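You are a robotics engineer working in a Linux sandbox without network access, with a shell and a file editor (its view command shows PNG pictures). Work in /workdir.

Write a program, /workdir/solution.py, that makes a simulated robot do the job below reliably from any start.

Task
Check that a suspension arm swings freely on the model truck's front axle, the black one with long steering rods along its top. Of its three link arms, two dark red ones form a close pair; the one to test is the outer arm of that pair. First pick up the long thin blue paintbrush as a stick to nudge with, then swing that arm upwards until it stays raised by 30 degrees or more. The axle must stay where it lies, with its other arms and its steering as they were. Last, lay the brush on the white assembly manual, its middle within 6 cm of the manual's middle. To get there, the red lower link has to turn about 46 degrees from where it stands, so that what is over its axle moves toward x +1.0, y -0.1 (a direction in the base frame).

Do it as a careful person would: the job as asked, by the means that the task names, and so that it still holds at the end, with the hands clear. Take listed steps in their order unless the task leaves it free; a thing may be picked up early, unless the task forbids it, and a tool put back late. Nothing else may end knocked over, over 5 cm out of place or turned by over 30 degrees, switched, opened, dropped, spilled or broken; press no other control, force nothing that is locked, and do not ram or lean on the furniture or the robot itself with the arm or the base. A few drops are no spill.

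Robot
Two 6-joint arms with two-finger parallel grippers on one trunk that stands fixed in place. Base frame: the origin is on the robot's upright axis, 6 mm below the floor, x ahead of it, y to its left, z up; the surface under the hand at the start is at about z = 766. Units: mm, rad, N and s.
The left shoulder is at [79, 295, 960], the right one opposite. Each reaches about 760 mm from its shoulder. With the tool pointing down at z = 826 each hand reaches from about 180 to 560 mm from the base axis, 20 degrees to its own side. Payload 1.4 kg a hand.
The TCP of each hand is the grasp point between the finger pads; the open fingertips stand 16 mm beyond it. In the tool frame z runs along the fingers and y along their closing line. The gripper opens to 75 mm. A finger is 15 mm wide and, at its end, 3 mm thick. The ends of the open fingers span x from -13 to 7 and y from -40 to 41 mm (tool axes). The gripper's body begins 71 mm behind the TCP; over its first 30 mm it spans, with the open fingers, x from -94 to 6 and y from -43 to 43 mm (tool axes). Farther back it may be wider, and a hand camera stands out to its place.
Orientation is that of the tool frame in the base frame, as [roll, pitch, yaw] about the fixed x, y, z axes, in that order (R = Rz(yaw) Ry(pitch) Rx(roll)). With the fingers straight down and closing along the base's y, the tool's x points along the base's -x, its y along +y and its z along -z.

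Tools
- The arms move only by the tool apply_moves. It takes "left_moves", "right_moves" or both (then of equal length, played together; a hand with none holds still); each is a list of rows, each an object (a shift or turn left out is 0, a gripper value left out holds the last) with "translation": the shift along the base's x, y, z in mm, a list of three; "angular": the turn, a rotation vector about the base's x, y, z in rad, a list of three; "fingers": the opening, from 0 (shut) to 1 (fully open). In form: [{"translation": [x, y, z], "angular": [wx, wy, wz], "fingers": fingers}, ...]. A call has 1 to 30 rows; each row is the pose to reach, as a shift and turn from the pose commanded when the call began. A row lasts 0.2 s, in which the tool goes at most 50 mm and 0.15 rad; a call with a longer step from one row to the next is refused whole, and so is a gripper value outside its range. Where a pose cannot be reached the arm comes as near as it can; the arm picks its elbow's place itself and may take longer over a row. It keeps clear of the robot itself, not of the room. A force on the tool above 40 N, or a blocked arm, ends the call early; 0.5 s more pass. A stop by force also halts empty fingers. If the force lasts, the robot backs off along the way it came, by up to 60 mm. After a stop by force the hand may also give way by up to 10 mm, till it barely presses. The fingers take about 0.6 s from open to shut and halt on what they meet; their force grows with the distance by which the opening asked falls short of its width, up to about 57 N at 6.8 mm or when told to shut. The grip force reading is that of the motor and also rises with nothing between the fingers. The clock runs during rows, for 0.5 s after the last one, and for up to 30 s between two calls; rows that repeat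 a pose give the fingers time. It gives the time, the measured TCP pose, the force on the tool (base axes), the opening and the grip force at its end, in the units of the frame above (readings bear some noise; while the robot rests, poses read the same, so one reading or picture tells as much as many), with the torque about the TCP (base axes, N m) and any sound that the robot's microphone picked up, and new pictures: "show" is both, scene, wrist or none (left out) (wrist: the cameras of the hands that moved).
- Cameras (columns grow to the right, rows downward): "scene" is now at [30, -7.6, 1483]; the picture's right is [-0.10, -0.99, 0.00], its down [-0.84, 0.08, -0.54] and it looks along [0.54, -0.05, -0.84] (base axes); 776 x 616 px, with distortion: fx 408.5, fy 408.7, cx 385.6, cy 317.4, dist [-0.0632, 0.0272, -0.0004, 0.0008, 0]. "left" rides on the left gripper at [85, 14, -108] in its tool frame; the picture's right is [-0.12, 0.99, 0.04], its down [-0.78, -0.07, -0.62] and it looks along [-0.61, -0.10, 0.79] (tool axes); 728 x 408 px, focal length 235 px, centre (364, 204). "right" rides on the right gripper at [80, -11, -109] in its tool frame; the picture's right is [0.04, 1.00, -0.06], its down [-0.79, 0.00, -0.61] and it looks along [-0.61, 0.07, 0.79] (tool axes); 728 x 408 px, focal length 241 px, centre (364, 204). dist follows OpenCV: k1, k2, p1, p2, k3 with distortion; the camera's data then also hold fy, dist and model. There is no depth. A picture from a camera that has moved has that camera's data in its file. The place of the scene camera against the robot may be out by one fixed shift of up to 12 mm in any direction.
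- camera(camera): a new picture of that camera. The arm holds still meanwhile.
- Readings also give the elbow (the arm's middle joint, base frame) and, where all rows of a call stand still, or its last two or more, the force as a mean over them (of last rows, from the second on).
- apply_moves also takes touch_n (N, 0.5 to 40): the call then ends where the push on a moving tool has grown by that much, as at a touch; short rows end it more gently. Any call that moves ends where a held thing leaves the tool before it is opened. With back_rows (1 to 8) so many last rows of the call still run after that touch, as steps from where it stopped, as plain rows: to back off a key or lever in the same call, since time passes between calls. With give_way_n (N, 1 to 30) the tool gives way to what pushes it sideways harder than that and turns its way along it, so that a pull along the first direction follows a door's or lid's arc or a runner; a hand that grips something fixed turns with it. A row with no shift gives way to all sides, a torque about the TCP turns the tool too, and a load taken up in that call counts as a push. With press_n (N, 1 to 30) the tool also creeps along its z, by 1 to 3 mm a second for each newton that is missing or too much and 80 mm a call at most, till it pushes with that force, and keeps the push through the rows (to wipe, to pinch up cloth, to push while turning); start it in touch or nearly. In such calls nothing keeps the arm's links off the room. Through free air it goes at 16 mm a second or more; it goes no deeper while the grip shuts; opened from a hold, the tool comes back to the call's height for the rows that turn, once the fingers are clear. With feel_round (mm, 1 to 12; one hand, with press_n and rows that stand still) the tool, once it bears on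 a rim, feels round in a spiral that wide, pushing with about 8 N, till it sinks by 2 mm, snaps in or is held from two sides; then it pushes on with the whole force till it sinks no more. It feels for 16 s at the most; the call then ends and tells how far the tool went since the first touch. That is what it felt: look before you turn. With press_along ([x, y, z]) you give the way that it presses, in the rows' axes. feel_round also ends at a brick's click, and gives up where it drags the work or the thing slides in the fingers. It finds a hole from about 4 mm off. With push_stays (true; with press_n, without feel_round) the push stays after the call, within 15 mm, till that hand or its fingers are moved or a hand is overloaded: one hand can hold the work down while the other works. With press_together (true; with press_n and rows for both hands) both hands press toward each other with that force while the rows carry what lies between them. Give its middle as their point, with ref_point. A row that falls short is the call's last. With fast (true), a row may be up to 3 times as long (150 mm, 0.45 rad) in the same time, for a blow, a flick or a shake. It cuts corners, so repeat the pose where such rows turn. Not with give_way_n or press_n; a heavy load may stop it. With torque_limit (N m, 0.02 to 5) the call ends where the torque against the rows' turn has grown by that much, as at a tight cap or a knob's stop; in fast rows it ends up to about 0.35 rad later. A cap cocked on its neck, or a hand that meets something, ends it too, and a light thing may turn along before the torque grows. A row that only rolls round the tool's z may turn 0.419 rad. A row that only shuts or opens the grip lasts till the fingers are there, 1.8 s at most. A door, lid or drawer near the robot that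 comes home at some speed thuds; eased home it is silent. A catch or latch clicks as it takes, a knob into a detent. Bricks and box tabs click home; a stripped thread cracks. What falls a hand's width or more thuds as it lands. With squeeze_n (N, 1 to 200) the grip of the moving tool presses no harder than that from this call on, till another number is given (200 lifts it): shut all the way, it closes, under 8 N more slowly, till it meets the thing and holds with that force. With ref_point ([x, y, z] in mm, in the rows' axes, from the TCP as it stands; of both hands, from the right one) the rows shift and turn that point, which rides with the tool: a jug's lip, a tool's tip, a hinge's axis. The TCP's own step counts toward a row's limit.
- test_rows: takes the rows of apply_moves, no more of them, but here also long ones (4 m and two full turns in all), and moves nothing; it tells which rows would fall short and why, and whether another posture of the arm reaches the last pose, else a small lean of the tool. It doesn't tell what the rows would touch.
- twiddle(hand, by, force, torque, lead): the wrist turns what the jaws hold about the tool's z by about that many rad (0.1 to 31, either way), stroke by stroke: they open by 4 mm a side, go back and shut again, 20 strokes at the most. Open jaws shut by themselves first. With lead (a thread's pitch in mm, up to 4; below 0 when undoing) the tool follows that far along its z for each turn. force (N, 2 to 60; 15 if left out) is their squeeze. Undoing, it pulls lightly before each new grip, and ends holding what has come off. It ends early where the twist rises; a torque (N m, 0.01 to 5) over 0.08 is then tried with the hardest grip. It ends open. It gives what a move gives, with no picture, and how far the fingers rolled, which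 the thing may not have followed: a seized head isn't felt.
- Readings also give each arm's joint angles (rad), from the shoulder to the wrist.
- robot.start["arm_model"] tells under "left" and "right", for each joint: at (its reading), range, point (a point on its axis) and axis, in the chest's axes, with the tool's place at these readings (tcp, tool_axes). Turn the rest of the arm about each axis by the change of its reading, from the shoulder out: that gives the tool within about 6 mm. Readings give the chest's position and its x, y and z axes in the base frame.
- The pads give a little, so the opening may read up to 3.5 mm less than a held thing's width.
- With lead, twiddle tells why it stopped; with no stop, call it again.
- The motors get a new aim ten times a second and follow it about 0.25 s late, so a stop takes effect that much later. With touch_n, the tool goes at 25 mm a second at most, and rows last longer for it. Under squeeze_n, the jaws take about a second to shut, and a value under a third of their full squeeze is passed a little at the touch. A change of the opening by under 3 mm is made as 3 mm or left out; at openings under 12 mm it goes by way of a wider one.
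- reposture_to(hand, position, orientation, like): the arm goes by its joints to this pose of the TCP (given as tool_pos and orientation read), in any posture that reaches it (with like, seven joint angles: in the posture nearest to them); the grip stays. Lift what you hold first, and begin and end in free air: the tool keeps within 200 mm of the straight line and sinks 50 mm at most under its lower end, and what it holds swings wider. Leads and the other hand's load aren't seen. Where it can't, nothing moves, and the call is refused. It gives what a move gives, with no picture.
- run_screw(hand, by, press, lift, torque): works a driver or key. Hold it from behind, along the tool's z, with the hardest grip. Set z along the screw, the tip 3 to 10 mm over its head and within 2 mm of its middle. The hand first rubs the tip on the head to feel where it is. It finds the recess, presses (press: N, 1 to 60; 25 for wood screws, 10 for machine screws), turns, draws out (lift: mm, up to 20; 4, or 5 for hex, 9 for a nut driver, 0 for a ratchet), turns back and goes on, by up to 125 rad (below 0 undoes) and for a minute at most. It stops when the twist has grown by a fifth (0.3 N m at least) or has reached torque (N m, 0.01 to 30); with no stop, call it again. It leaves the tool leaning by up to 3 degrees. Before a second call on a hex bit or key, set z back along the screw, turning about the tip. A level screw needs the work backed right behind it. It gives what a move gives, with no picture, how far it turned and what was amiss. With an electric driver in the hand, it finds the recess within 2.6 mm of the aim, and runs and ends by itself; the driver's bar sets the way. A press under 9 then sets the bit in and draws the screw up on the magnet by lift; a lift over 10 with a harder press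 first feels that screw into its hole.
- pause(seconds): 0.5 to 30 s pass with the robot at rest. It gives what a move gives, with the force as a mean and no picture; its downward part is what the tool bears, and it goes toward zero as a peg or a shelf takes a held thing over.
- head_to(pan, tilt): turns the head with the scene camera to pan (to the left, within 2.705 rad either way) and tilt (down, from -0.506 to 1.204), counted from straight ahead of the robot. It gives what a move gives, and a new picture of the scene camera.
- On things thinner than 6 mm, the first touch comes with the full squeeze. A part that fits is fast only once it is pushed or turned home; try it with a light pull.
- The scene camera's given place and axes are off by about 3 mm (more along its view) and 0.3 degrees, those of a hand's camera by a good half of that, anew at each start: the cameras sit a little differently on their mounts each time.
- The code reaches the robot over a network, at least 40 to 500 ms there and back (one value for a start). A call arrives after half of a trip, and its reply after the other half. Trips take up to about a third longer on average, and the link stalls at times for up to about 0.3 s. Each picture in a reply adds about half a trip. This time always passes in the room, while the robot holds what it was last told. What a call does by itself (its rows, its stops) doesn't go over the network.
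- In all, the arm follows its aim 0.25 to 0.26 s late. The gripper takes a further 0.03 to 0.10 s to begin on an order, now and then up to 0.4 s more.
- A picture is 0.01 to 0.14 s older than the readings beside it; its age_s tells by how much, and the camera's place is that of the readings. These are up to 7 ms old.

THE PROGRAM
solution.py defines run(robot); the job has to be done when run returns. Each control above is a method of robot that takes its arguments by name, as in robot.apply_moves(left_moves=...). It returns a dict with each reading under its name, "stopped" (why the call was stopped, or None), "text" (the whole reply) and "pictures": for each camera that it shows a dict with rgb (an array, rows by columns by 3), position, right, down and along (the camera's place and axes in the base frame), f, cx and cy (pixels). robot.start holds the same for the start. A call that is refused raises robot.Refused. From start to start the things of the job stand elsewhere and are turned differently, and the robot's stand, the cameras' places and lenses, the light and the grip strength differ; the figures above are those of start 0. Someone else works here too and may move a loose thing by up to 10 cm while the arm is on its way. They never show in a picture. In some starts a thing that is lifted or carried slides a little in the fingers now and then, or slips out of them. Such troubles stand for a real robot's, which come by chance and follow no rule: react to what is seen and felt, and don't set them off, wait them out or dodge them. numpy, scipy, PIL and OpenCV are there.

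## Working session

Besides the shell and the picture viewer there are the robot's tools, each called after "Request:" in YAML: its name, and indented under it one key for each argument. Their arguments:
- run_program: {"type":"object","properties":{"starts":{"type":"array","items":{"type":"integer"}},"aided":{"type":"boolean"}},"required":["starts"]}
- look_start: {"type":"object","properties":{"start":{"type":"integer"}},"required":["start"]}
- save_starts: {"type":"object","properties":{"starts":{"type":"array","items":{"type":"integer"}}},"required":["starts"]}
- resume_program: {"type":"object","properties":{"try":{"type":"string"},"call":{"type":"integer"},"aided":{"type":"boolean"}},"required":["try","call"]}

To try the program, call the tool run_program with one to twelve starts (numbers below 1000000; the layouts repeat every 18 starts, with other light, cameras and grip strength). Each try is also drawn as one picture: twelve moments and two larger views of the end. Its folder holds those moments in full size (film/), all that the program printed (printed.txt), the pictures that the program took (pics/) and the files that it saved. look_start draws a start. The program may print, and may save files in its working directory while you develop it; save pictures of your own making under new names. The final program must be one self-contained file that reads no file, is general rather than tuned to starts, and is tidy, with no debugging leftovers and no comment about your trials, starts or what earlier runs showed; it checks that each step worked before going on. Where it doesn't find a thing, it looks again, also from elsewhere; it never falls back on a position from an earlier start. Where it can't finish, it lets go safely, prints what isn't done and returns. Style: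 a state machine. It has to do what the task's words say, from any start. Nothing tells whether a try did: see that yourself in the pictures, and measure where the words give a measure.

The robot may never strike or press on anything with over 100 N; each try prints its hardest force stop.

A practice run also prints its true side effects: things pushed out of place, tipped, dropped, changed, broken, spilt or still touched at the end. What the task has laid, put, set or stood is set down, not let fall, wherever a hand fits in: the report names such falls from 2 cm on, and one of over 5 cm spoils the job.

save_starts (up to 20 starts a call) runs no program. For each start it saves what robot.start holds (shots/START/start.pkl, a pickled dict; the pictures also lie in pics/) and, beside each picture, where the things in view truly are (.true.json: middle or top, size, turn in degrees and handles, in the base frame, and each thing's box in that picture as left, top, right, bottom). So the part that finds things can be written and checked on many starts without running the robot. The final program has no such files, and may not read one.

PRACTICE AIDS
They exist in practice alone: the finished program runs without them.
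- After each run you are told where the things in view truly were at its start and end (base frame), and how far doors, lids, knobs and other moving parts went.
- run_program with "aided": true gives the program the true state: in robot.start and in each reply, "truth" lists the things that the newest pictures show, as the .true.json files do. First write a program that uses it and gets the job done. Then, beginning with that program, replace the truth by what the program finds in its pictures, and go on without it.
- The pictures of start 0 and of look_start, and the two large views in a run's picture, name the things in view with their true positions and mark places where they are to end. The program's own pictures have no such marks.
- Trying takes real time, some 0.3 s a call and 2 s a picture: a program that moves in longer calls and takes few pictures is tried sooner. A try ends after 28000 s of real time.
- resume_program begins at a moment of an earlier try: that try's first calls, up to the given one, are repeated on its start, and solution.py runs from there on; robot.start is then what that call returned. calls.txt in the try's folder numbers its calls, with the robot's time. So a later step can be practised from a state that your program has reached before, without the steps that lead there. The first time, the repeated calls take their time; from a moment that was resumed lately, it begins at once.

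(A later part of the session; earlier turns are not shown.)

Request:
run_program:
  starts: [8,2,16]
  aided: true

```text
start 8: the program ran to its end; ended at 66 s after 30 calls; force stops 0; side effects: grease brush is still touched; picture: runs/008_start8/film.png
truly, at the start (base frame, mm): grease brush middle [284.0, 146.0, 759.0], turned -90.0 degrees; red lower link middle [480.0, 299.0, 762.0], turned to -0.8 degrees (shut 0.0, open 53.0); assembly manual middle [488.0, -201.0, 757.0], turned -107.0 degrees; red upper link middle [483.0, 274.0, 772.0], turned to -0.6 degrees (shut 0.0, open 55.0); front lower link middle [483.0, 237.0, 769.0], turned to -0.6 degrees (shut 0.0, open 45.0); drag link middle [550.0, 234.0, 803.0], turned to 0.4 degrees (shut 0.0, open -70.0); link bracket middle [537.0, -40.0, 759.0], turned -51.0 degrees; tie rod middle [554.0, 252.0, 798.0], turned to -0.0 degrees (shut 0.0, open 33.0); hex bit middle [470.0, 419.0, 767.0], turned 59.0 degrees; manual page middle [488.0, -201.0, 760.0], its own corners [[386.0, -58.0, 760.0], [324.0, -263.0, 760.0], [590.0, -344.0, 760.0], [652.0, -138.0, 760.0]], 100% lying open; servo lead middle [534.0, 59.0, 759.0]; hex bit middle [475.0, 429.0, 767.0], turned 59.0 degrees; front axle middle [542.0, 254.0, 772.0], turned 88.0 degrees; hex bit middle [480.0, 440.0, 767.0], turned 59.0 degrees; loop strap length middle [586.0, 12.0, 805.0], turned to -0.0 degrees (shut 0.0, open 75.0); right steering knuckle middle [550.0, 340.0, 775.0], turned to 0.0 degrees (shut 0.0, open 32.0)
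truly, at the end (base frame, mm): grease brush middle [308.0, 480.0, 988.0], turned 25.0 degrees; red lower link middle [480.0, 299.0, 762.0], turned to -0.8 degrees (shut 0.0, open 53.0); assembly manual middle [488.0, -201.0, 757.0], turned -107.0 degrees; manual page middle [488.0, -201.0, 760.0], its own corners [[386.0, -58.0, 760.0], [324.0, -263.0, 760.0], [590.0, -344.0, 760.0], [652.0, -138.0, 760.0]], 100% lying open; link bracket middle [537.0, -40.0, 759.0], turned -51.0 degrees; tool case middle [473.0, 477.0, 763.0], turned -121.0 degrees; tool case lid middle [471.0, 475.0, 759.0], turned to 0.2 degrees (shut 0.0, open 100.0); hex bit middle [470.0, 419.0, 767.0], turned 59.0 degrees; hex bit middle [475.0, 429.0, 767.0], turned 59.0 degrees; hex bit middle [480.0, 440.0, 767.0], turned 59.0 degrees; hex bit middle [488.0, 448.0, 767.0], turned 59.0 degrees; hex bit middle [493.0, 459.0, 767.0], turned 59.0 degrees; bit handle middle [495.0, 503.0, 770.0], turned 59.0 degrees; hex bit middle [500.0, 468.0, 767.0], turned 59.0 degrees; loop strap length middle [590.0, 7.0, 810.0], turned to -0.0 degrees (shut 0.0, open 75.0); upper case spine middle [507.0, 533.0, 761.0], turned to 0.2 degrees (shut 0.0, open 100.0)
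truly, parts that move: red lower link turns from 0 (shut) to 53 (open) degrees: -0.8 at the start, -0.8 to -0.8 on the way, -0.8 at the end; red upper link turns from 0 (shut) to 55 (open) degrees: -0.6 at the start, -0.6 to -0.6 on the way, -0.6 at the end; front lower link turns from 0 (shut) to 45 (open) degrees: -0.6 at the start, -0.6 to -0.6 on the way, -0.6 at the end; drag link turns from 0 (shut) to -70 (open) degrees: 0.4 at the start, 0.4 to 0.4 on the way, 0.4 at the end; tie rod turns from 0 (shut) to 33 (open) degrees: -0 at the start, -0 to -0 on the way, -0 at the end; loop strap length turns from 0 (shut) to 75 (open) degrees: -0 at the start, -0 to -0 on the way, -0 at the end; right steering knuckle turns from 0 (shut) to 32 (open) degrees: 0 at the start, 0 to 0 on the way, 0 at the end; tool case lid turns from 0 (shut) to 100 (open) degrees: 0.2 at the start, 0.2 to 0.2 on the way, 0.2 at the end

start 2: the program crashed; ended at 36 s after 18 calls; force stops 0; side effects: none; picture: runs/008_start2/film.png
truly, at the start (base frame, mm): grease brush middle [254.0, 111.0, 762.0], turned -111.0 degrees; red lower link middle [424.0, 327.0, 765.0], turned to -0.8 degrees (shut 0.0, open 53.0); assembly manual middle [464.0, -162.0, 760.0], turned 1.0 degrees; tool case middle [416.0, 458.0, 766.0], turned -76.0 degrees; tool case lid middle [416.0, 455.0, 762.0], turned to 0.2 degrees (shut 0.0, open 100.0); bit handle middle [413.0, 491.0, 773.0], turned 104.0 degrees; hex bit middle [446.0, 438.0, 769.0], turned 104.0 degrees; hex bit middle [449.0, 428.0, 769.0], turned 104.0 degrees; hex bit middle [445.0, 449.0, 769.0], turned 104.0 degrees; hex bit middle [442.0, 459.0, 769.0], turned 104.0 degrees; hex bit middle [453.0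, 417.0, 769.0], turned 104.0 degrees; hex bit middle [440.0, 470.0, 769.0], turned 104.0 degrees; red upper link middle [431.0, 302.0, 775.0], turned to -0.6 degrees (shut 0.0, open 55.0); upper case spine middle [401.0, 520.0, 764.0], turned to 0.2 degrees (shut 0.0, open 100.0); right front stub shaft middle [485.0, 394.0, 774.0], turned to 0.0 degrees (shut 0.0, open 360.0); right steering knuckle middle [488.0, 378.0, 778.0], turned to 0.0 degrees (shut 0.0, open 32.0)
truly, at the end (base frame, mm): grease brush middle [288.0, 159.0, 762.0], turned -110.0 degrees; red lower link middle [424.0, 327.0, 765.0], turned to -0.8 degrees (shut 0.0, open 53.0); assembly manual middle [464.0, -162.0, 760.0], turned 1.0 degrees; front lower link middle [436.0, 266.0, 772.0], turned to -0.6 degrees (shut 0.0, open 45.0); red upper link middle [431.0, 302.0, 775.0], turned to -0.6 degrees (shut 0.0, open 55.0); servo lead middle [472.0, 133.0, 762.0]; front axle middle [491.0, 292.0, 775.0], turned 96.0 degrees; drag link middle [502.0, 272.0, 806.0], turned to 0.4 degrees (shut 0.0, open -70.0); left steering knuckle middle [505.0, 206.0, 778.0], turned to 0.0 degrees (shut 0.0, open 32.0); tie rod middle [504.0, 291.0, 801.0], turned to -0.0 degrees (shut 0.0, open 33.0); link bracket middle [453.0, 56.0, 762.0], turned -60.0 degrees; right steering knuckle middle [488.0, 378.0, 778.0], turned to 0.0 degrees (shut 0.0, open 32.0); hex bit middle [453.0, 417.0, 769.0], turned 104.0 degrees; hex bit middle [449.0, 428.0, 769.0], turned 104.0 degrees; tool case lid middle [416.0, 455.0, 762.0], turned to 0.2 degrees (shut 0.0, open 100.0); tool case middle [416.0, 458.0, 766.0], turned -76.0 degrees
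truly, parts that move: red lower link turns from 0 (shut) to 53 (open) degrees: -0.8 at the start, -0.8 to -0.8 on the way, -0.8 at the end; tool case lid turns from 0 (shut) to 100 (open) degrees: 0.2 at the start, 0.2 to 0.2 on the way, 0.2 at the end; red upper link turns from 0 (shut) to 55 (open) degrees: -0.6 at the start, -0.6 to -0.6 on the way, -0.6 at the end; upper case spine turns from 0 (shut) to 100 (open) degrees: 0.2 at the start, 0.2 to 0.2 on the way, 0.2 at the end; right front stub shaft turns from 0 (shut) to 360 (open) degrees: 0 at the start, 0 to 0 on the way, 0 at the end; right steering knuckle turns from 0 (shut) to 32 (open) degrees: 0 at the start, 0 to 0 on the way, 0 at the end; loop strap length turns from 0 (shut) to 75 (open) degrees: -0 at the start, -0 to -0 on the way, -0 at the end; radio switch turns from -24 (shut) to 24 (open) degrees: -24 at the start, -24 to -24 on the way, -24 at the end
e exception was the direct cause of the following exception:

Traceback (most recent call last):
  File "solution.py", line 879, in run
    J.pick(g)
    ~~~~~~^^^
  File "solution.py", line 853, in pick
    arm.move(*rise, grasp.pose(brush, height), speed=100)
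    ~~~~~~~~^^^^^^^^^^^^^^^^^^^^^^^^^^^^^^^^^^^^^^^^^^^^^
  File "solution.py", line 911, in _m
    try: _move(s,*w,**k)
         ~~~~~^^^^^^^^^^
  File "solution.py", line 534, in move
    stopped = self.rig.call("apply_moves", **{f"{self.name}_moves": rows})["stopped"]
              ~~~~~~~~~~~~~^^^^^^^^^^^^^^^^^^^^^^^^^^^^^^^^^^^^^^^^^^^^^^^
  File "solution.py", line 903, in _c
    r=_call(s,control,**a); _note(control,a,r)
  File "solution.py", line 564, in call
    raise StepFailed(f"{control} was refused: {refusal}") from refusal
<run_path>.StepFailed: apply_moves was refused: row 1 steps farther than a row can; nothing moved

During handling of the above exception, another exception occurred:

Traceback (most recent call last):
  File "solution.py", line 562, in call
    reply = getattr(self.robot, control)(**arguments)
Refused: row 1 steps farther than a row can; nothing moved

The above exception was the direct cause of the following exception:

Traceback (most recent call last):
  File "solution.py", line 916, in run
    try: _run(robot)
         ~~~~^^^^^^^
  File "solution.py", line 888, in run
    print('FAILED',e); L.move((L.position+[0,20,5],L.axes))
                       ~~~~~~^^^^^^^^^^^^^^^^^^^^^^^^^^^^^^
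  File "solution.py", line 911, in _m
    try: _move(s,*w,**k)
         ~~~~~^^^^^^^^^^
  File "solution.py", line 534, in move
    stopped = self.rig.call("apply_moves", **{f"{self.name}_moves": rows})["stopped"]
              ~~~~~~~~~~~~~^^^^^^^^^^^^^^^^^^^^^^^^^^^^^^^^^^^^^^^^^^^^^^^
  File "solution.py", line 903, in _c
    r=_call(s,control,**a); _note(control,a,r)
  File "solution.py", line 564, in call
    raise StepFailed(f"{control} was refused: {refusal}") from refusal
<run_path>.StepFailed: apply_moves was refused: row 1 steps farther than a row can; nothing moved

start 16: the program ran to its end; ended at 34 s after 18 calls; force stops 0; side effects: none; picture: runs/008_start16/film.png
truly, at the start (base frame, mm): grease brush middle [243.0, 57.0, 771.0], turned -49.0 degrees; red lower link middle [463.0, 239.0, 775.0], turned to -0.8 degrees (shut 0.0, open 53.0); assembly manual middle [467.0, -267.0, 769.0], turned 88.0 degrees; red upper link middle [466.0, 214.0, 784.0], turned to -0.6 degrees (shut 0.0, open 55.0); right steering knuckle middle [533.0, 280.0, 787.0], turned to 0.0 degrees (shut 0.0, open 32.0); right front stub shaft middle [533.0, 297.0, 784.0], turned to 0.0 degrees (shut 0.0, open 360.0); front lower link middle [466.0, 178.0, 781.0], turned to -0.6 degrees (shut 0.0, open 45.0); tie rod middle [537.0, 193.0, 811.0], turned to -0.0 degrees (shut 0.0, open 33.0); drag link middle [532.0, 174.0, 816.0], turned to 0.4 degrees (shut 0.0, open -70.0); front axle middle [525.0, 195.0, 784.0], turned 88.0 degrees; loop strap middle [463.0, 4.0, 813.0], turned to -0.0 degrees (shut 0.0, open 75.0); hook strap middle [490.0, -31.0, 845.0], turned to -0.0 degrees (shut 0.0, open 75.0); loop strap length middle [472.0,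 11.0, 820.0], turned to -0.0 degrees (shut 0.0, open 75.0); tool case middle [541.0, 432.0, 777.0], turned -72.0 degrees; tool case lid middle [541.0, 429.0, 772.0], turned to 0.2 degrees (shut 0.0, open 100.0); hook strap length middle [489.0, -24.0, 830.0], turned to -0.0 degrees (shut 0.0, open 75.0)
truly, at the end (base frame, mm): grease brush middle [245.0, 62.0, 771.0], turned -49.0 degrees; red lower link middle [463.0, 239.0, 775.0], turned to -0.8 degrees (shut 0.0, open 53.0); assembly manual middle [467.0, -267.0, 769.0], turned 88.0 degrees; manual page middle [467.0, -267.0, 772.0], its own corners [[603.0, -379.0, 773.0], [609.0, -164.0, 772.0], [331.0, -156.0, 772.0], [325.0, -371.0, 773.0]], 100% lying open; hook strap middle [490.0, -31.0, 845.0], turned to -0.0 degrees (shut 0.0, open 75.0); hook strap length middle [489.0, -24.0, 830.0], turned to -0.0 degrees (shut 0.0, open 75.0); hook strap length middle [488.0, -17.0, 813.0], turned to -0.0 degrees (shut 0.0, open 75.0); spare servo middle [557.0, -445.0, 786.0], turned -37.0 degrees; loop strap middle [463.0, 4.0, 813.0], turned to -0.0 degrees (shut 0.0, open 75.0); hook strap length middle [487.0, -12.0, 799.0], turned to -0.0 degrees (shut 0.0, open 75.0); upper case spine middle [519.0, 499.0, 775.0], turned to 0.2 degrees (shut 0.0, open 100.0); loop strap length middle [472.0, 11.0, 820.0], turned to -0.0 degrees (shut 0.0, open 75.0); hook strap length middle [488.0, -10.0, 786.0], turned to -0.0 degrees (shut 0.0, open 75.0); bit handle middle [535.0, 468.0, 784.0], turned 108.0 degrees; loop strap length middle [480.0, 17.0, 824.0], turned to -0.0 degrees (shut 0.0, open 75.0); tool case middle [541.0, 432.0, 777.0], turned -72.0 degrees
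truly, parts that move: red lower link turns from 0 (shut) to 53 (open) degrees: -0.8 at the start, -0.8 to -0.8 on the way, -0.8 at the end; red upper link turns from 0 (shut) to 55 (open) degrees: -0.6 at the start, -0.6 to -0.6 on the way, -0.6 at the end; right steering knuckle turns from 0 (shut) to 32 (open) degrees: 0 at the start, 0 to 0 on the way, 0 at the end; right front stub shaft turns from 0 (shut) to 360 (open) degrees: 0 at the start, 0 to 0 on the way, 0 at the end; front lower link turns from 0 (shut) to 45 (open) degrees: -0.6 at the start, -0.6 to -0.6 on the way, -0.6 at the end; tie rod turns from 0 (shut) to 33 (open) degrees: -0 at the start, -0 to -0 on the way, -0 at the end; drag link turns from 0 (shut) to -70 (open) degrees: 0.4 at the start, 0.4 to 0.4 on the way, 0.4 at the end; loop strap turns from 0 (shut) to 75 (open) degrees: -0 at the start, -0 to -0 on the way, -0 at the end
```

```bash
cd /workdir; for R in $(ls -d runs/* | tail -3); do echo $R; grep -v '^   #' $R/out.txt | cut -c1-150; done
```

```text
runs/008_start16
Brush(point=array([179.3, 131.7, 767. ]), along=array([ 0.7, -0.8, -0. ]), seen_length=149.0)
Grasp(arm=<<run_path>.Arm object at 0x7f24a7995550>, distance=71, faces_point=True, lean=25, bank=0.0, as_stick=True)
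Brush(point=array([172.2, 137.7, 766.7]), along=array([ 0.6, -0.8,  0. ]), seen_length=172.0)
Brush(point=array([169.6, 137.1, 766.7]), along=array([ 0.6, -0.8, -0. ]), seen_length=157.0)
table 763.7868537647165
Brush(point=array([168.7, 136.7, 768.5]), along=array([ 0.6, -0.8,  0. ]), seen_length=139.0)
FAILED the left arm was stopped: stopped in row 4 (left hand): the held thing left the tool; the commanded pose is now the measured one
runs/008_start2
Brush(point=array([292.7, 219.2, 767. ]), along=array([-0.4, -0.9, -0. ]), seen_length=162.0)
Grasp(arm=<<run_path>.Arm object at 0x7f9e4cd2d550>, distance=58, faces_point=True, lean=25, bank=0.0, as_stick=True)
Brush(point=array([285.1, 216.3, 766.7]), along=array([-0.3, -0.9,  0. ]), seen_length=160.0)
Brush(point=array([315.1, 266.9, 766.7]), along=array([-0.3, -1. ,  0. ]), seen_length=132.0)
Brush(point=array([318.5, 266.7, 766.7]), along=array([-0.3, -1. ,  0. ]), seen_length=141.0)
table 750.9104896921356
Brush(point=array([280.1, 149.7, 755.6]), along=array([0.3, 0.9, 0. ]), seen_length=125.0)
Brush(point=array([280. , 123.1, 755.6]), along=array([0.3, 1. , 0. ]), seen_length=150.0)
FAILED apply_moves was refused: row 1 steps farther than a row can; nothing moved
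runs/008_start8
Brush(point=array([270.5, 257. , 767. ]), along=array([ 0., -1., -0.]), seen_length=162.0)
Grasp(arm=<<run_path>.Arm object at 0x7fc2f1e09550>, distance=71, faces_point=True, lean=25, bank=0.0, as_stick=True)
Brush(point=array([275.3, 249.3, 766.7]), along=array([-0., -1., -0.]), seen_length=159.0)
Brush(point=array([275.3, 248.7, 766.7]), along=array([-0., -1., -0.]), seen_length=151.0)
table 746.3195623050511
Brush(point=array([275.2, 254. , 751. ]), along=array([-0., -1., -0.]), seen_length=138.0)
way 275 23.999684914846576 73.75871110423883
survey tip [-108.9  -83.9   69.1] slope 38 raised 0.0 out 73.8 TRUE tip [-111.   163.4   59. ] slope 28 raised 0.0
FAILED the hand's camera does not find the red links
```

```bash
cd /workdir && ls -la . src dev runs && wc -l src/* && cat src/a_base.py src/b_brush.py
```

```text
.:
total 80
drwxr-xr-x  8 agent agent  4096 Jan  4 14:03 .
drwxr-xr-x 22 root  root   4096 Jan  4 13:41 ..
drwxr-xr-x  2 agent agent  4096 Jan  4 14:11 dev
drwxr-xr-x  2 agent agent  4096 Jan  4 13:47 pics
drwxr-xr-x  9 agent agent  4096 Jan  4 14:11 runs
drwxr-xr-x 60 agent agent  4096 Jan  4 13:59 shots
-rw-r--r--  1 agent agent 42370 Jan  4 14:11 solution.py
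drwxr-xr-x  2 agent agent  4096 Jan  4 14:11 src
drwxr-xr-x  3 agent agent  4096 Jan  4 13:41 start0
-rw-r--r--  1 agent agent   798 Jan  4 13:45 summ.py

dev:
total 60
drwxr-xr-x 2 agent agent 4096 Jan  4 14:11 .
drwxr-xr-x 8 agent agent 4096 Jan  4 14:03 ..
-rw-r--r-- 1 agent agent  886 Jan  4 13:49 an1.py
-rw-r--r-- 1 agent agent  271 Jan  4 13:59 data.py
-rw-r--r-- 1 agent agent 1308 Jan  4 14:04 exp1.py
-rw-r--r-- 1 agent agent 2012 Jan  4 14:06 exp2.py
-rw-r--r-- 1 agent agent  965 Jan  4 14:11 exp3.py
-rw-r--r-- 1 agent agent 2207 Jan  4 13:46 kin.py
-rw-r--r-- 1 agent agent 2073 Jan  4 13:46 lib0.py
-rw-r--r-- 1 agent agent  133 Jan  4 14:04 mk.sh
-rw-r--r-- 1 agent agent  503 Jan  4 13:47 mont.py
-rw-r--r-- 1 agent agent  623 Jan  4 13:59 rect.py
-rw-r--r-- 1 agent agent  712 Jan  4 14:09 t_axle.py
-rw-r--r-- 1 agent agent  719 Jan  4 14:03 t_brush.py
-rw-r--r-- 1 agent agent 1295 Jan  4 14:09 t_fit.py

runs:
total 36
drwxr-xr-x 9 agent agent 4096 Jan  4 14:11 .
drwxr-xr-x 8 agent agent 4096 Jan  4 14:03 ..
drwxr-xr-x 4 agent agent 4096 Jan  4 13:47 002_start0
drwxr-xr-x 4 agent agent 4096 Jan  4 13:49 003_start0
drwxr-xr-x 4 agent agent 4096 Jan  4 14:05 006_start8
drwxr-xr-x 4 agent agent 4096 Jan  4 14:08 007_start8
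drwxr-xr-x 4 agent agent 4096 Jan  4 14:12 008_start16
drwxr-xr-x 4 agent agent 4096 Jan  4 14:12 008_start2
drwxr-xr-x 4 agent agent 4096 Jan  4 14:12 008_start8

src:
total 64
drwxr-xr-x 2 agent agent 4096 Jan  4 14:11 .
drwxr-xr-x 8 agent agent 4096 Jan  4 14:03 ..
-rw-r--r-- 1 agent agent 5525 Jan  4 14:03 a_base.py
-rw-r--r-- 1 agent agent 4999 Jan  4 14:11 b_brush.py
-rw-r--r-- 1 agent agent 7758 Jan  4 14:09 c_axle.py
-rw-r--r-- 1 agent agent 7267 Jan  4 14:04 e_arm.py
-rw-r--r-- 1 agent agent 8763 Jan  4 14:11 f_nudge.py
-rw-r--r-- 1 agent agent 5186 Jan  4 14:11 g_job.py
-rw-r--r-- 1 agent agent 1907 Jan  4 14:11 z_debug.py
  145 src/a_base.py
  111 src/b_brush.py
  158 src/c_axle.py
  157 src/e_arm.py
  182 src/f_nudge.py
  118 src/g_job.py
   39 src/z_debug.py
  910 total
import copy
from dataclasses import dataclass

import cv2
import numpy as np
from scipy import ndimage
from scipy.optimize import least_squares
from scipy.spatial.transform import Rotation

UP = np.array([0.0, 0.0, 1.0])


class StepFailed(Exception):
    """A step did not do what it should have."""


# --------------------------------------------------------------------------- geometry

def turn(vector):
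    return Rotation.from_rotvec(vector).as_matrix()


def turn_vector(matrix):
    return Rotation.from_matrix(matrix).as_rotvec()


def unit(vector):
    return np.asarray(vector, float) / np.linalg.norm(vector)


def heading(degrees):
    return np.array([np.cos(np.radians(degrees)), np.sin(np.radians(degrees)), 0.0])


def azimuth(vector):
    return float(np.degrees(np.arctan2(vector[1], vector[0])))


def at_height(point, z):
    return np.array([point[0], point[1], z], float)


def flat_distance(a, b):
    return float(np.hypot(a[0] - b[0], a[1] - b[1]))


def tool_axes(direction, lean=0.0, bank=0.0):
    """Fingers down and the tool's x toward `direction`; they lean toward x and bank toward y (degrees)."""
    x = heading(direction)
    y = np.cross(-UP, x)
    return turn(-x * np.radians(bank)) @ turn(y * np.radians(lean)) @ np.column_stack([x, y, -UP])


class Camera:
    """A picture with the place and the lens of the camera that took it."""

    def __init__(self, picture):
        self.rgb = np.asarray(picture["rgb"], np.float32)
        self.position = np.array(picture["position"], float)
        self.axes = np.column_stack([picture["right"], picture["down"], picture["along"]]).astype(float)
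        self.focal = np.array([picture["f"], picture.get("fy", picture["f"])], float)
        self.centre = np.array([picture["cx"], picture["cy"]], float) - 0.5
        self.dist = np.array(picture.get("dist", np.zeros(5)), float)

    def in_frame(self, origin, axes):
        """The same picture, with the camera's place told in another frame."""
        other = copy.copy(self)
        other.position = axes.T @ (self.position - origin)
        other.axes = axes.T @ self.axes
        return other

    def project(self, points):
        local = (np.asarray(points, float) - self.position) @ self.axes
        depth = np.maximum(local[..., 2], 1e-3)
        x, y = np.clip(local[..., 0] / depth, -9, 9), np.clip(local[..., 1] / depth, -9, 9)
        k1, k2, p1, p2, k3 = self.dist
        r2 = np.minimum(x * x + y * y, 3.0)
        radial = 1 + r2 * (k1 + r2 * (k2 + r2 * k3))
        bent = np.stack([x * radial + 2 * p1 * x * y + p2 * (r2 + 2 * x * x),
                         y * radial + 2 * p2 * x * y + p1 * (r2 + 2 * y * y)], axis=-1)
        return bent * self.focal + self.centre

    def ray(self, pixel):
        bent = (np.asarray(pixel, float) - self.centre) / self.focal
        x, y = cv2.undistortPoints(bent.reshape(1, 1, 2), np.eye(3), self.dist).ravel()
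        return self.axes @ unit([x, y, 1.0])

    def on_level(self, pixel, z):
        ray = self.ray(pixel)
        return self.position + ray * (z - self.position[2]) / min(ray[2], -1e-3)

    def sees(self, points, margin=0.0):
        pixels = self.project(points)
        size = np.array(self.rgb.shape[1::-1]) - 1
        return np.all((pixels >= margin) & (pixels <= size - margin), axis=-1)

    def sample(self, points, image=None):
        """The picture's values at a two-dimensional grid of points in space."""
        pixels = self.project(points).astype(np.float32)
        return cv2.remap(self.rgb if image is None else image, pixels[..., 0], pixels[..., 1],
                         cv2.INTER_LINEAR, borderMode=cv2.BORDER_REPLICATE)


def grid(origin, first, first_steps, second, second_steps):
    """Points of a plane: rows run along `first`, columns along `second`."""
    return (np.asarray(origin, float) + np.multiply.outer(first_steps, first)[:, None]
            + np.multiply.outer(second_steps, second)[None])


def level_grid(x_range, y_range, z, step):
    return grid((0, 0, z), heading(0), np.arange(*x_range, step), heading(90), np.arange(*y_range, step))


def ridges(image, size):
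    """What stands out above its surroundings and is narrower than `size` pixels."""
    return cv2.morphologyEx(image, cv2.MORPH_TOPHAT, np.ones((size, size), np.uint8))


def blobs(mask, least):
    """The rows and columns of each connected patch of at least `least` pixels."""
    count, labels, stats, _ = cv2.connectedComponentsWithStats(mask.astype(np.uint8))
    for label in range(1, count):
        left, top, width, height, area = stats[label]
        if area >= least:
            rows, columns = np.nonzero(labels[top:top + height, left:left + width] == label)
            yield rows + top, columns + left


def main_axis(points, weights=None):
    """The middle, the direction, the length and the breadth of a cloud of points."""
    middle = np.average(points, axis=0, weights=weights)
    spread, axes = np.linalg.eigh(np.cov(points.T, aweights=weights))
    along = (points - middle) @ axes[:, -1]
    middle = middle + axes[:, -1] * (along.max() + along.min()) / 2
    return middle, axes[:, -1], float(np.ptp(along)), float(np.sqrt(12 * max(spread[-2], 0.0)))


def longest_run(flags, gap):
    """First and last index of the longest stretch of true flags, bridging `gap` false ones."""
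    index = np.flatnonzero(flags)
    if not len(index):
        return None
    run = max(np.split(index, np.flatnonzero(np.diff(index) > gap + 1) + 1), key=len)
    return run[0], run[-1]


# --------------------------------------------------------------------------- seeing the brush

BRUSH_LENGTH = 225.0
HANDLE_LENGTH = 162.0          # the blue part, from its point to the ferrule
BRUSH_RADIUS = 4.7


@dataclass
class Brush:
    """A lying brush: the point of its handle and the way from there to the bristles."""
    point: np.ndarray
    along: np.ndarray
    seen_length: float

    def at(self, distance):
        return self.point + self.along * distance

    @property
    def middle(self):
        return self.at(BRUSH_LENGTH / 2)


def blueness(rgb):
    return np.maximum(rgb[..., 2] - 0.8 * rgb[..., 0] - 0.4 * rgb[..., 1], 0.0)


def brownness(rgb):
    return np.maximum(rgb[..., 0] - 1.2 * rgb[..., 2], 0.0)


def trace_brush(camera, middle, along):
    """Follow a blue streak to its ends and tell by bristles and taper which end is the point."""
    steps, across = np.arange(-230.0, 230.0), np.arange(-14.0, 14.1, 0.5)
    core = np.abs(across) < 7
    for _ in range(2):
        side = np.cross(UP, along)
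        points = grid(middle, along, steps, side, across)
        rgb = camera.sample(points)
        in_view = camera.sees(points[:, len(across) // 2])
        blue, brown = [(np.maximum(v - np.percentile(v, 30, axis=1, keepdims=True), 0) * in_view[:, None])[:, core]
                       for v in (blueness(rgb), brownness(rgb))]
        peak = blue.max(axis=1)
        level = np.sort(peak)[-30]
        run = longest_run(peak > max(0.3 * level, 5.0), gap=12)
        if run is None or not 45 < run[1] - run[0] < 1.3 * HANDLE_LENGTH:
            return None
        body = slice(run[0], run[1] + 1)
        weight = np.maximum(blue[body] - 0.15 * level, 0) + 1e-6
        mass = weight.sum(axis=1)
        slope, offset = np.polyfit(steps[body], weight @ across[core] / mass, 1, w=np.sqrt(mass))
        middle, along = middle + side * offset, unit(along + side * slope)

    tuft = ndimage.uniform_filter1d(brown.max(axis=1), 15)
    before = tuft[(steps < steps[run[0]] - 30) & (steps > steps[run[0]] - 75)].max(initial=0)
    after = tuft[(steps > steps[run[1]] + 30) & (steps < steps[run[1]] + 75)].max(initial=0)
    first, second = [half.mean() for half in np.array_split(mass, 2)]
    vote = (after - before) / level + (second - first) / (second + first)
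    sign = 1 if vote > 0 else -1
    point, ferrule = run[::sign]
    length = float(run[1] - run[0])
    start = steps[point]
    point_hidden = not in_view[np.clip(point - 3 * sign, 0, len(steps) - 1)]
    if point_hidden or (length < 0.75 * HANDLE_LENGTH and max(before, after) > 0.25 * level):
        start = steps[ferrule] - sign * max(HANDLE_LENGTH, length)
    return Brush(middle + along * start, along * sign, length), level + max(before, after)


def find_brush(camera, z, x_range, y_range):
    """The brush as it lies with its axis at height z inside the given ranges, or None."""
    points = level_grid(x_range, y_range, z, 1.5)
    blue = ridges(cv2.GaussianBlur(blueness(camera.sample(points)), (0, 0), 0.8), 13) * camera.sees(points)
    best, best_score = None, 0.0
    for threshold in (9, 20):
        for blob in blobs(blue > threshold, 50):
            middle, along, length, breadth = main_axis(points[blob], blue[blob])
            if not 45 < length < 1.3 * HANDLE_LENGTH or breadth > 14:
                continue
            traced = trace_brush(camera, middle, along)
            if traced and traced[1] > 18:
                brush, colour = traced
                score = colour * min(brush.seen_length, HANDLE_LENGTH)
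                if score > best_score:
                    best, best_score = brush, score
    return best


GRIP_POINT = np.array([-9.0, 0.0, 10.5])       # where the pads hold a brush taken off the table (tool frame)


def held_point(camera, slant):
    """The pixel of the handle's point, which should leave the fingers toward x, slanting toward z.

    The camera is told in the tool frame. None if no handle sticks out there.
    """
    along = np.array([np.cos(np.radians(slant)), 0.0, np.sin(np.radians(slant))])
    steps, across = np.arange(22.0, 125.0, 0.25), np.arange(-14.0, 14.1, 0.25)
    points = grid(GRIP_POINT, along, steps, np.array([0.0, 1.0, 0.0]), across)
    rgb = cv2.GaussianBlur(camera.sample(points), (0, 0), 2.0)
    blue = np.log((rgb[..., 2] + 25) / (rgb[..., 0] + 25))
    blue = (blue - np.maximum(np.median(blue, axis=1, keepdims=True), np.median(blue))) * camera.sees(points)
    level = np.median(blue[:100].max(axis=1))
    run = longest_run(blue.max(axis=1) > max(0.25 * level, 0.1), gap=48)
    if level < 0.15 or run is None or steps[run[0]] > 40 or steps[run[1]] < 38:
        return None
    body = slice(run[0], run[1] + 1)
    weight = np.maximum(blue[body] - 0.2 * level, 0) + 1e-6
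    mass = weight.sum(axis=1)
    line = np.polyfit(steps[body], weight @ across / mass, 1, w=np.sqrt(mass))
    return camera.project(GRIP_POINT + along * steps[run[1]] + [0.0, np.polyval(line, steps[run[1]]), 0.0])
```

```bash
cd /workdir && cat src/c_axle.py src/e_arm.py
```

```text
# --------------------------------------------------------------------------- seeing the axle
# The axle's frame: origin on the table under the tested link's hinge, x from the link's free end
# toward the axle tube, y along the hinge away from the other links, z up.

HINGE = np.array([0.0, 0.0, 7.0])
OUTER_RED = np.array([[-15.5, 0.8, 7.4], [-59.5, 2.9, 8.5]])        # the red part of the tested link, lying down
INNER_RED = np.array([[-17.0, -27.9, 25.1], [-51.5, -22.1, 16.8]])
BLACK_LINK = np.array([[-14.0, -73.0, 9.5], [-68.0, -49.3, 19.0]])
AXLE_TUBE = np.array([[16.5, 50.0, 17.0], [16.5, -129.0, 17.0]])
STEERING_RODS = np.array([[23.0, 40.0, 46.0], [23.0, -119.0, 46.0]])
BRASS_COVER = np.array([24.0, -40.0, 29.0])


@dataclass
class Axle:
    """Where the axle's frame lies, and by how many degrees the tested link is raised."""
    origin: np.ndarray
    axes: np.ndarray
    raised: float = 0.0

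    def world(self, points):
        return self.origin + np.asarray(points, float) @ self.axes.T

    def local(self, points):
        return (np.asarray(points, float) - self.origin) @ self.axes


def swung(points, degrees):
    """Points of the tested link once it is raised by that much."""
    return HINGE + (np.asarray(points, float) - HINGE) @ turn([0, np.radians(degrees), 0]).T


def redness(rgb):
    red, green, blue = np.moveaxis(rgb, -1, 0)
    return np.maximum(red - 1.25 * green - 0.5 * np.abs(green - blue), 0.0)


def match_axle(camera, covers, yaws):
    """Of the axles with their brass cover at these places and so turned, the one that fits the picture best."""
    smooth = cv2.GaussianBlur(camera.rgb, (0, 0), 0.7)
    grey = smooth.mean(axis=2)
    layers = np.dstack([grey, np.minimum(3 * redness(smooth) / (grey + 15), 1.0)])
    rods = [(OUTER_RED, 8), (INNER_RED, 8), (BLACK_LINK, 8), (STEERING_RODS, 11), (AXLE_TUBE, 14)]
    lines = []
    for rod, clear in rods:
        side = unit(np.cross(rod[1] - rod[0], UP)) * clear
        lines += [np.linspace(*rod, 8) + offset for offset in (0, side, -side)]
    best, best_score = None, -np.inf
    for yaw in yaws:
        axes = turn(UP * np.radians(yaw))
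        points = covers[:, None] + (np.concatenate(lines) - BRASS_COVER) @ axes.T
        shape = (len(covers), len(rods), 3, 8)
        grey, red = np.moveaxis(camera.sample(points, layers).reshape(*shape, 2), -1, 0)
        in_view = camera.sees(points).reshape(shape)[:, :, 0]
        contrast = (grey[:, :, 1:] - grey[:, :, :1]) / (grey[:, :, 1:] + grey[:, :, :1] + 30)
        dark = (contrast.mean(axis=2) + contrast.min(axis=2)) / 2
        tint = red[:, :2, 0] - red[:, :2, 1:].max(axis=2)
        score = (dark * in_view).mean(axis=2).sum(axis=1) + 0.5 * (tint * in_view[:, :2]).mean(axis=2).sum(axis=1)
        if score.max() > best_score:
            best_score = float(score.max())
            best = Axle(covers[score.argmax()] - axes @ BRASS_COVER, axes)
    return best, best_score


def around(point, reach, step):
    """A level square of points about a point."""
    steps = np.arange(-reach, reach + 0.1, step)
    return grid(point, heading(0), steps, heading(90), steps).reshape(-1, 3)


def search_axle(camera, guess, reach):
    """The best match within `reach` of a guess, and its score."""
    for span, step, yaws in ((reach, 3.0, np.arange(-12, 13, 3)), (3.0, 1.0, np.arange(-3, 4))):
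        guess, score = match_axle(camera, around(guess.world(BRASS_COVER), span, step),
                                  azimuth(guess.axes[:, 0]) + yaws)
    return guess, score


def find_axle(camera, table_z, x_range, y_range):
    """The axle with steering rods and red links, among all things with a brass cover; None if there is none."""
    points = level_grid(x_range, y_range, table_z + BRASS_COVER[2], 2.0)
    red, green, blue = np.moveaxis(cv2.GaussianBlur(camera.sample(points), (0, 0), 1.0), -1, 0)
    brass = (np.minimum(red, green) > 1.25 * blue + 10) & (green > 0.62 * red) & (red > 0.95 * green)
    best, best_score = None, 1.0
    for blob in blobs(brass, 12):
        if len(blob[0]) < 500:
            rough, _ = match_axle(camera, around(points[blob].mean(axis=0), 9, 3), np.arange(0, 360, 3))
            axle, score = search_axle(camera, rough, 3.0)
            if score > best_score:
                best, best_score = axle, score
    return best


def red_ends(camera, rod, reach):
    """The pixels at the two ends of a red rod expected within `reach` mm of `rod`, and which are true ends."""
    first, last = camera.project(rod)
    scale = np.linalg.norm(camera.project(rod.mean(axis=0) + camera.axes[:, 0]) - camera.project(rod.mean(axis=0)))
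    length = np.linalg.norm(last - first)
    if not (0.4 < scale < 5 and 12 < length < 300):
        return None
    along = (last - first) / length
    side = np.array([-along[1], along[0]])
    pad = (reach + 4) * scale
    steps, across = np.arange(-pad, length + pad, 0.5), np.arange(-pad, pad, 0.5)
    pixels = grid(first, along, steps, side, across).astype(np.float32)
    rgb = cv2.remap(camera.rgb, pixels[..., 0], pixels[..., 1], cv2.INTER_LINEAR)
    red = redness(cv2.GaussianBlur(rgb, (0, 0), 1.2))
    level = np.percentile(red.max(axis=1), 70)
    patches = list(blobs(red > max(0.3 * level, 4.0), 60)) if level > 6 else []
    if not patches:
        return None
    rows, columns = max(patches, key=lambda patch: red[patch].sum())
    line = np.polyfit(steps[rows], across[columns], 1, w=np.sqrt(red[rows, columns]))
    on_rod = np.abs(across - np.polyval(line, steps)[:, None]) < 2.5 * scale
    profile = (red * on_rod).sum(axis=1)
    run = longest_run(profile > 0.5 * np.median(profile[np.unique(rows)]), gap=int(20 * scale))
    if run is None or steps[run[1]] - steps[run[0]] < 0.4 * length:
        return None
    blue = (blueness(rgb) / (rgb[..., 2] + 20) * on_rod).max(axis=1)
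    ends, whole = [], []
    for index, outward in zip(run, (-0.25, 0.25)):
        step = steps[index] + outward
        end = first + along * step + side * np.polyval(line, step)
        inside = np.all(end > 3 * scale) and np.all(end < np.array(camera.rgb.shape[1::-1]) - 3 * scale)
        behind_brush = blue[max(index - 6, 0):index + 7].max() > 0.2
        ends.append(end)
        whole.append(inside and not behind_brush and 2 < index < len(steps) - 3)
    return np.array(ends), np.array(whole)


def fit_axle(camera, guess, shift_doubt, turn_doubt, swing_doubt, need_both=False):
    """Fit the axle to the red links in a close picture. The doubts (mm, degrees) weigh the guess."""
    outer = red_ends(camera, guess.world(swung(OUTER_RED, guess.raised)), 8)
    inner_rod = guess.world(INNER_RED)
    inner = red_ends(camera, inner_rod, 8) if camera.sees(inner_rod, 10).all() else None
    if outer is None or (need_both and inner is None):
        return None
    pivot = OUTER_RED.mean(axis=0)
    doubts = np.r_[[shift_doubt] * 3, turn_doubt, turn_doubt, 2 * turn_doubt, swing_doubt]

    def changed(change):
        axes = guess.axes @ turn(np.radians(change[3:6]))
        return Axle(guess.world(pivot) + change[:3] - axes @ pivot, axes, guess.raised + change[6])

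    def misses(change):
        axle, result = changed(change), []
        for seen, rod in ((outer, swung(OUTER_RED, axle.raised)), (inner, INNER_RED)):
            if seen is not None:
                ends, whole = seen
                expected = camera.project(axle.world(rod))
                along = unit(expected[1] - expected[0])
                result += [(expected - ends) @ along * whole, (expected - ends) @ [-along[1], along[0]]]
        return np.concatenate(result)

    fit = least_squares(lambda change: np.r_[misses(change) / 0.5, change / doubts], np.zeros(7))
    return changed(fit.x) if fit.cost < 25 else None


# --------------------------------------------------------------------------- the arms

FULL_OPENING = 75.0
FINGERTIP = np.array([[7.0, 0.0, 16.0], [-13.0, 0.0, 16.0]])       # its corners in the tool frame
FRICTION_LAG = np.array([0.004, 0.013, 0.0, 0.010, 0.005, 0.004, 0.006])   # rad that a joint trails its aim


class Arm:
    """One arm. It aims each joint ahead by the lag that friction causes, and learns that lag as it moves."""

    def __init__(self, rig, name):
        self.rig, self.name = rig, name
        start = rig.reading
        model = start["arm_model"][name]
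        chest = np.array(start["chest position"], float)
        self.home = np.array(model["at"], float)
        self.limits = np.array(model["range"], float)
        self.points = np.array(model["point"], float) + chest
        self.hinges = np.array(model["axis"], float)
        self.home_pose = np.array(model["tcp"], float) + chest, np.array(model["tool_axes"], float).T
        self.base = self.points[0]
        self.mount = Camera(start["pictures"][name]).in_frame(*self.pose)
        self.forget_aim()

    def forget_aim(self):
        self.aim = self.pose
        self.lead = np.zeros(7)
        self.lag_up, self.lag_down = FRICTION_LAG.copy(), -FRICTION_LAG

    def read(self, what):
        return self.rig.reading[f"{self.name}_{what}"]

    @property
    def position(self):
        return np.array(self.read("tool_pos"), float)

    @property
    def axes(self):
        return Rotation.from_euler("xyz", self.read("orientation")).as_matrix()

    @property
    def pose(self):
        return self.position, self.axes

    @property
    def opening(self):
        return float(self.read("grip_width"))

    def forward(self, joints):
        """The tool's position and axes at these joint angles, and their Jacobian."""
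        rotation, shift, hinges, points = np.eye(3), np.zeros(3), [], []
        steps = turn(self.hinges * (joints - self.home)[:, None])
        for hinge, point, step in zip(self.hinges, self.points, steps):
            hinges.append(rotation @ hinge)
            points.append(rotation @ point + shift)
            shift = shift + rotation @ (point - step @ point)
            rotation = rotation @ step
        position = rotation @ self.home_pose[0] + shift
        jacobian = np.hstack([np.cross(hinges, position - points), 200 * np.array(hinges)]).T
        return position, rotation @ self.home_pose[1], jacobian

    def inverse(self, position, axes, joints=None):
        """The joint angles that come nearest to a pose, and by how much they miss it."""
        if joints is None:
            bearing = np.radians(azimuth(position - self.base)) * np.sign(self.hinges[0, 2])
            joints = np.r_[bearing, self.home[1:6], 0.0]
        for _ in range(40):
            at, at_axes, jacobian = self.forward(joints)
            error = np.r_[position - at, 200 * turn_vector(axes @ at_axes.T)]
            if np.linalg.norm(error) < 0.03:
                break
            step = np.linalg.solve(jacobian.T @ jacobian + 50 * np.eye(7), jacobian.T @ error)
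            joints = np.clip(joints + step * min(1.0, 0.5 / np.abs(step).max()), *self.limits.T)
        return joints, float(np.linalg.norm(error))

    def room(self, position, axes):
        """How far (rad) the joints stay from their limits and the elbow from straight; below 0 out of reach."""
        joints, miss = self.inverse(position, axes)
        if miss > 1.0:
            return -miss / 100
        free = np.minimum(joints - self.limits[:, 0], self.limits[:, 1] - joints)
        free[3] = min(free[3], (joints[3] - 0.45) / 2)
        return float(np.delete(free, 2).min())

    def plan(self, waypoints, speed):
        """Rows that lead from the present pose through the waypoints, with each joint's lead and way at the end."""
        position, axes = self.pose
        joints, _ = self.inverse(position, axes, np.array(self.read("joint angles"), float))
        legs = []
        for goal, goal_axes in waypoints:
            shift, spin = np.asarray(goal, float) - position, turn_vector(goal_axes @ axes.T)
            need = max(np.linalg.norm(shift) / (0.2 * speed), np.linalg.norm(spin) / 0.115, 1.0)
            legs.append((position, axes, shift, spin, int(np.ceil(need))))
            position, axes = position + shift, goal_axes
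        resting, lead, way, aims = joints, self.lead, np.zeros(7), []
        for position, axes, shift, spin, count in legs:
            for part in np.arange(1, count + 1) / count:
                joints, _ = self.inverse(position + shift * part, turn(spin * part) @ axes, joints)
                moving = np.abs(joints - resting) > 0.0015
                way = np.where(moving, np.sign(joints - resting), way)
                resting = np.where(moving, joints, resting)
                lead = np.where(way > 0, self.lag_up, np.where(way < 0, self.lag_down, lead))
                aims.append(np.clip(resting + lead, *self.limits.T))
        return aims, way

    def row(self, position, axes):
        return {"translation": (position - self.aim[0]).tolist(),
                "angular": turn_vector(axes @ self.aim[1].T).tolist()}

    def move(self, *waypoints, speed=180.0, opening=None, touching=False):
        """Go through the waypoints (position, axes). `touching` says that something may hold the tool back."""
        aims, way = self.plan(waypoints, speed)
        aims.append(aims[-1])
        for part in np.array_split(aims, (len(aims) + 29) // 30):
            poses = [self.forward(joints)[:2] for joints in part]
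            rows = [self.row(*pose) for pose in poses]
            if opening is not None:
                rows[0]["fingers"] = opening / FULL_OPENING
            stopped = self.rig.call("apply_moves", **{f"{self.name}_moves": rows})["stopped"]
            if stopped:
                self.forget_aim()
                raise StepFailed(f"the {self.name} arm was stopped: {stopped}")
            self.aim = poses[-1]
        self.lead = aims[-1] - self.inverse(*self.pose, aims[-1])[0]
        if not touching:
            self.lag_up = np.where(way > 0, 0.3 * self.lag_up + 0.7 * self.lead, self.lag_up)
            self.lag_down = np.where(way < 0, 0.3 * self.lag_down + 0.7 * self.lead, self.lag_down)

    def grip(self, opening):
        """Move only the fingers, and wait for them."""
        self.rig.call("apply_moves", **{f"{self.name}_moves": [{"fingers": opening / FULL_OPENING}] * 4})

    def look(self):
        return Camera(self.rig.call("camera", camera=self.name)["pictures"][self.name])


class Rig:
    """The robot with its latest readings."""

    def __init__(self, robot):
        self.robot = robot
        self.reading = robot.start
        self.left, self.right = Arm(self, "left"), Arm(self, "right")

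    def call(self, control, **arguments):
        try:
            reply = getattr(self.robot, control)(**arguments)
        except self.robot.Refused as refusal:
            raise StepFailed(f"{control} was refused: {refusal}") from refusal
        if "left_tool_pos" in reply:
            self.reading = reply
        return reply

    def look(self, pan=0.0, tilt=1.0):
        return Camera(self.call("head_to", pan=pan, tilt=tilt)["pictures"]["scene"])
```

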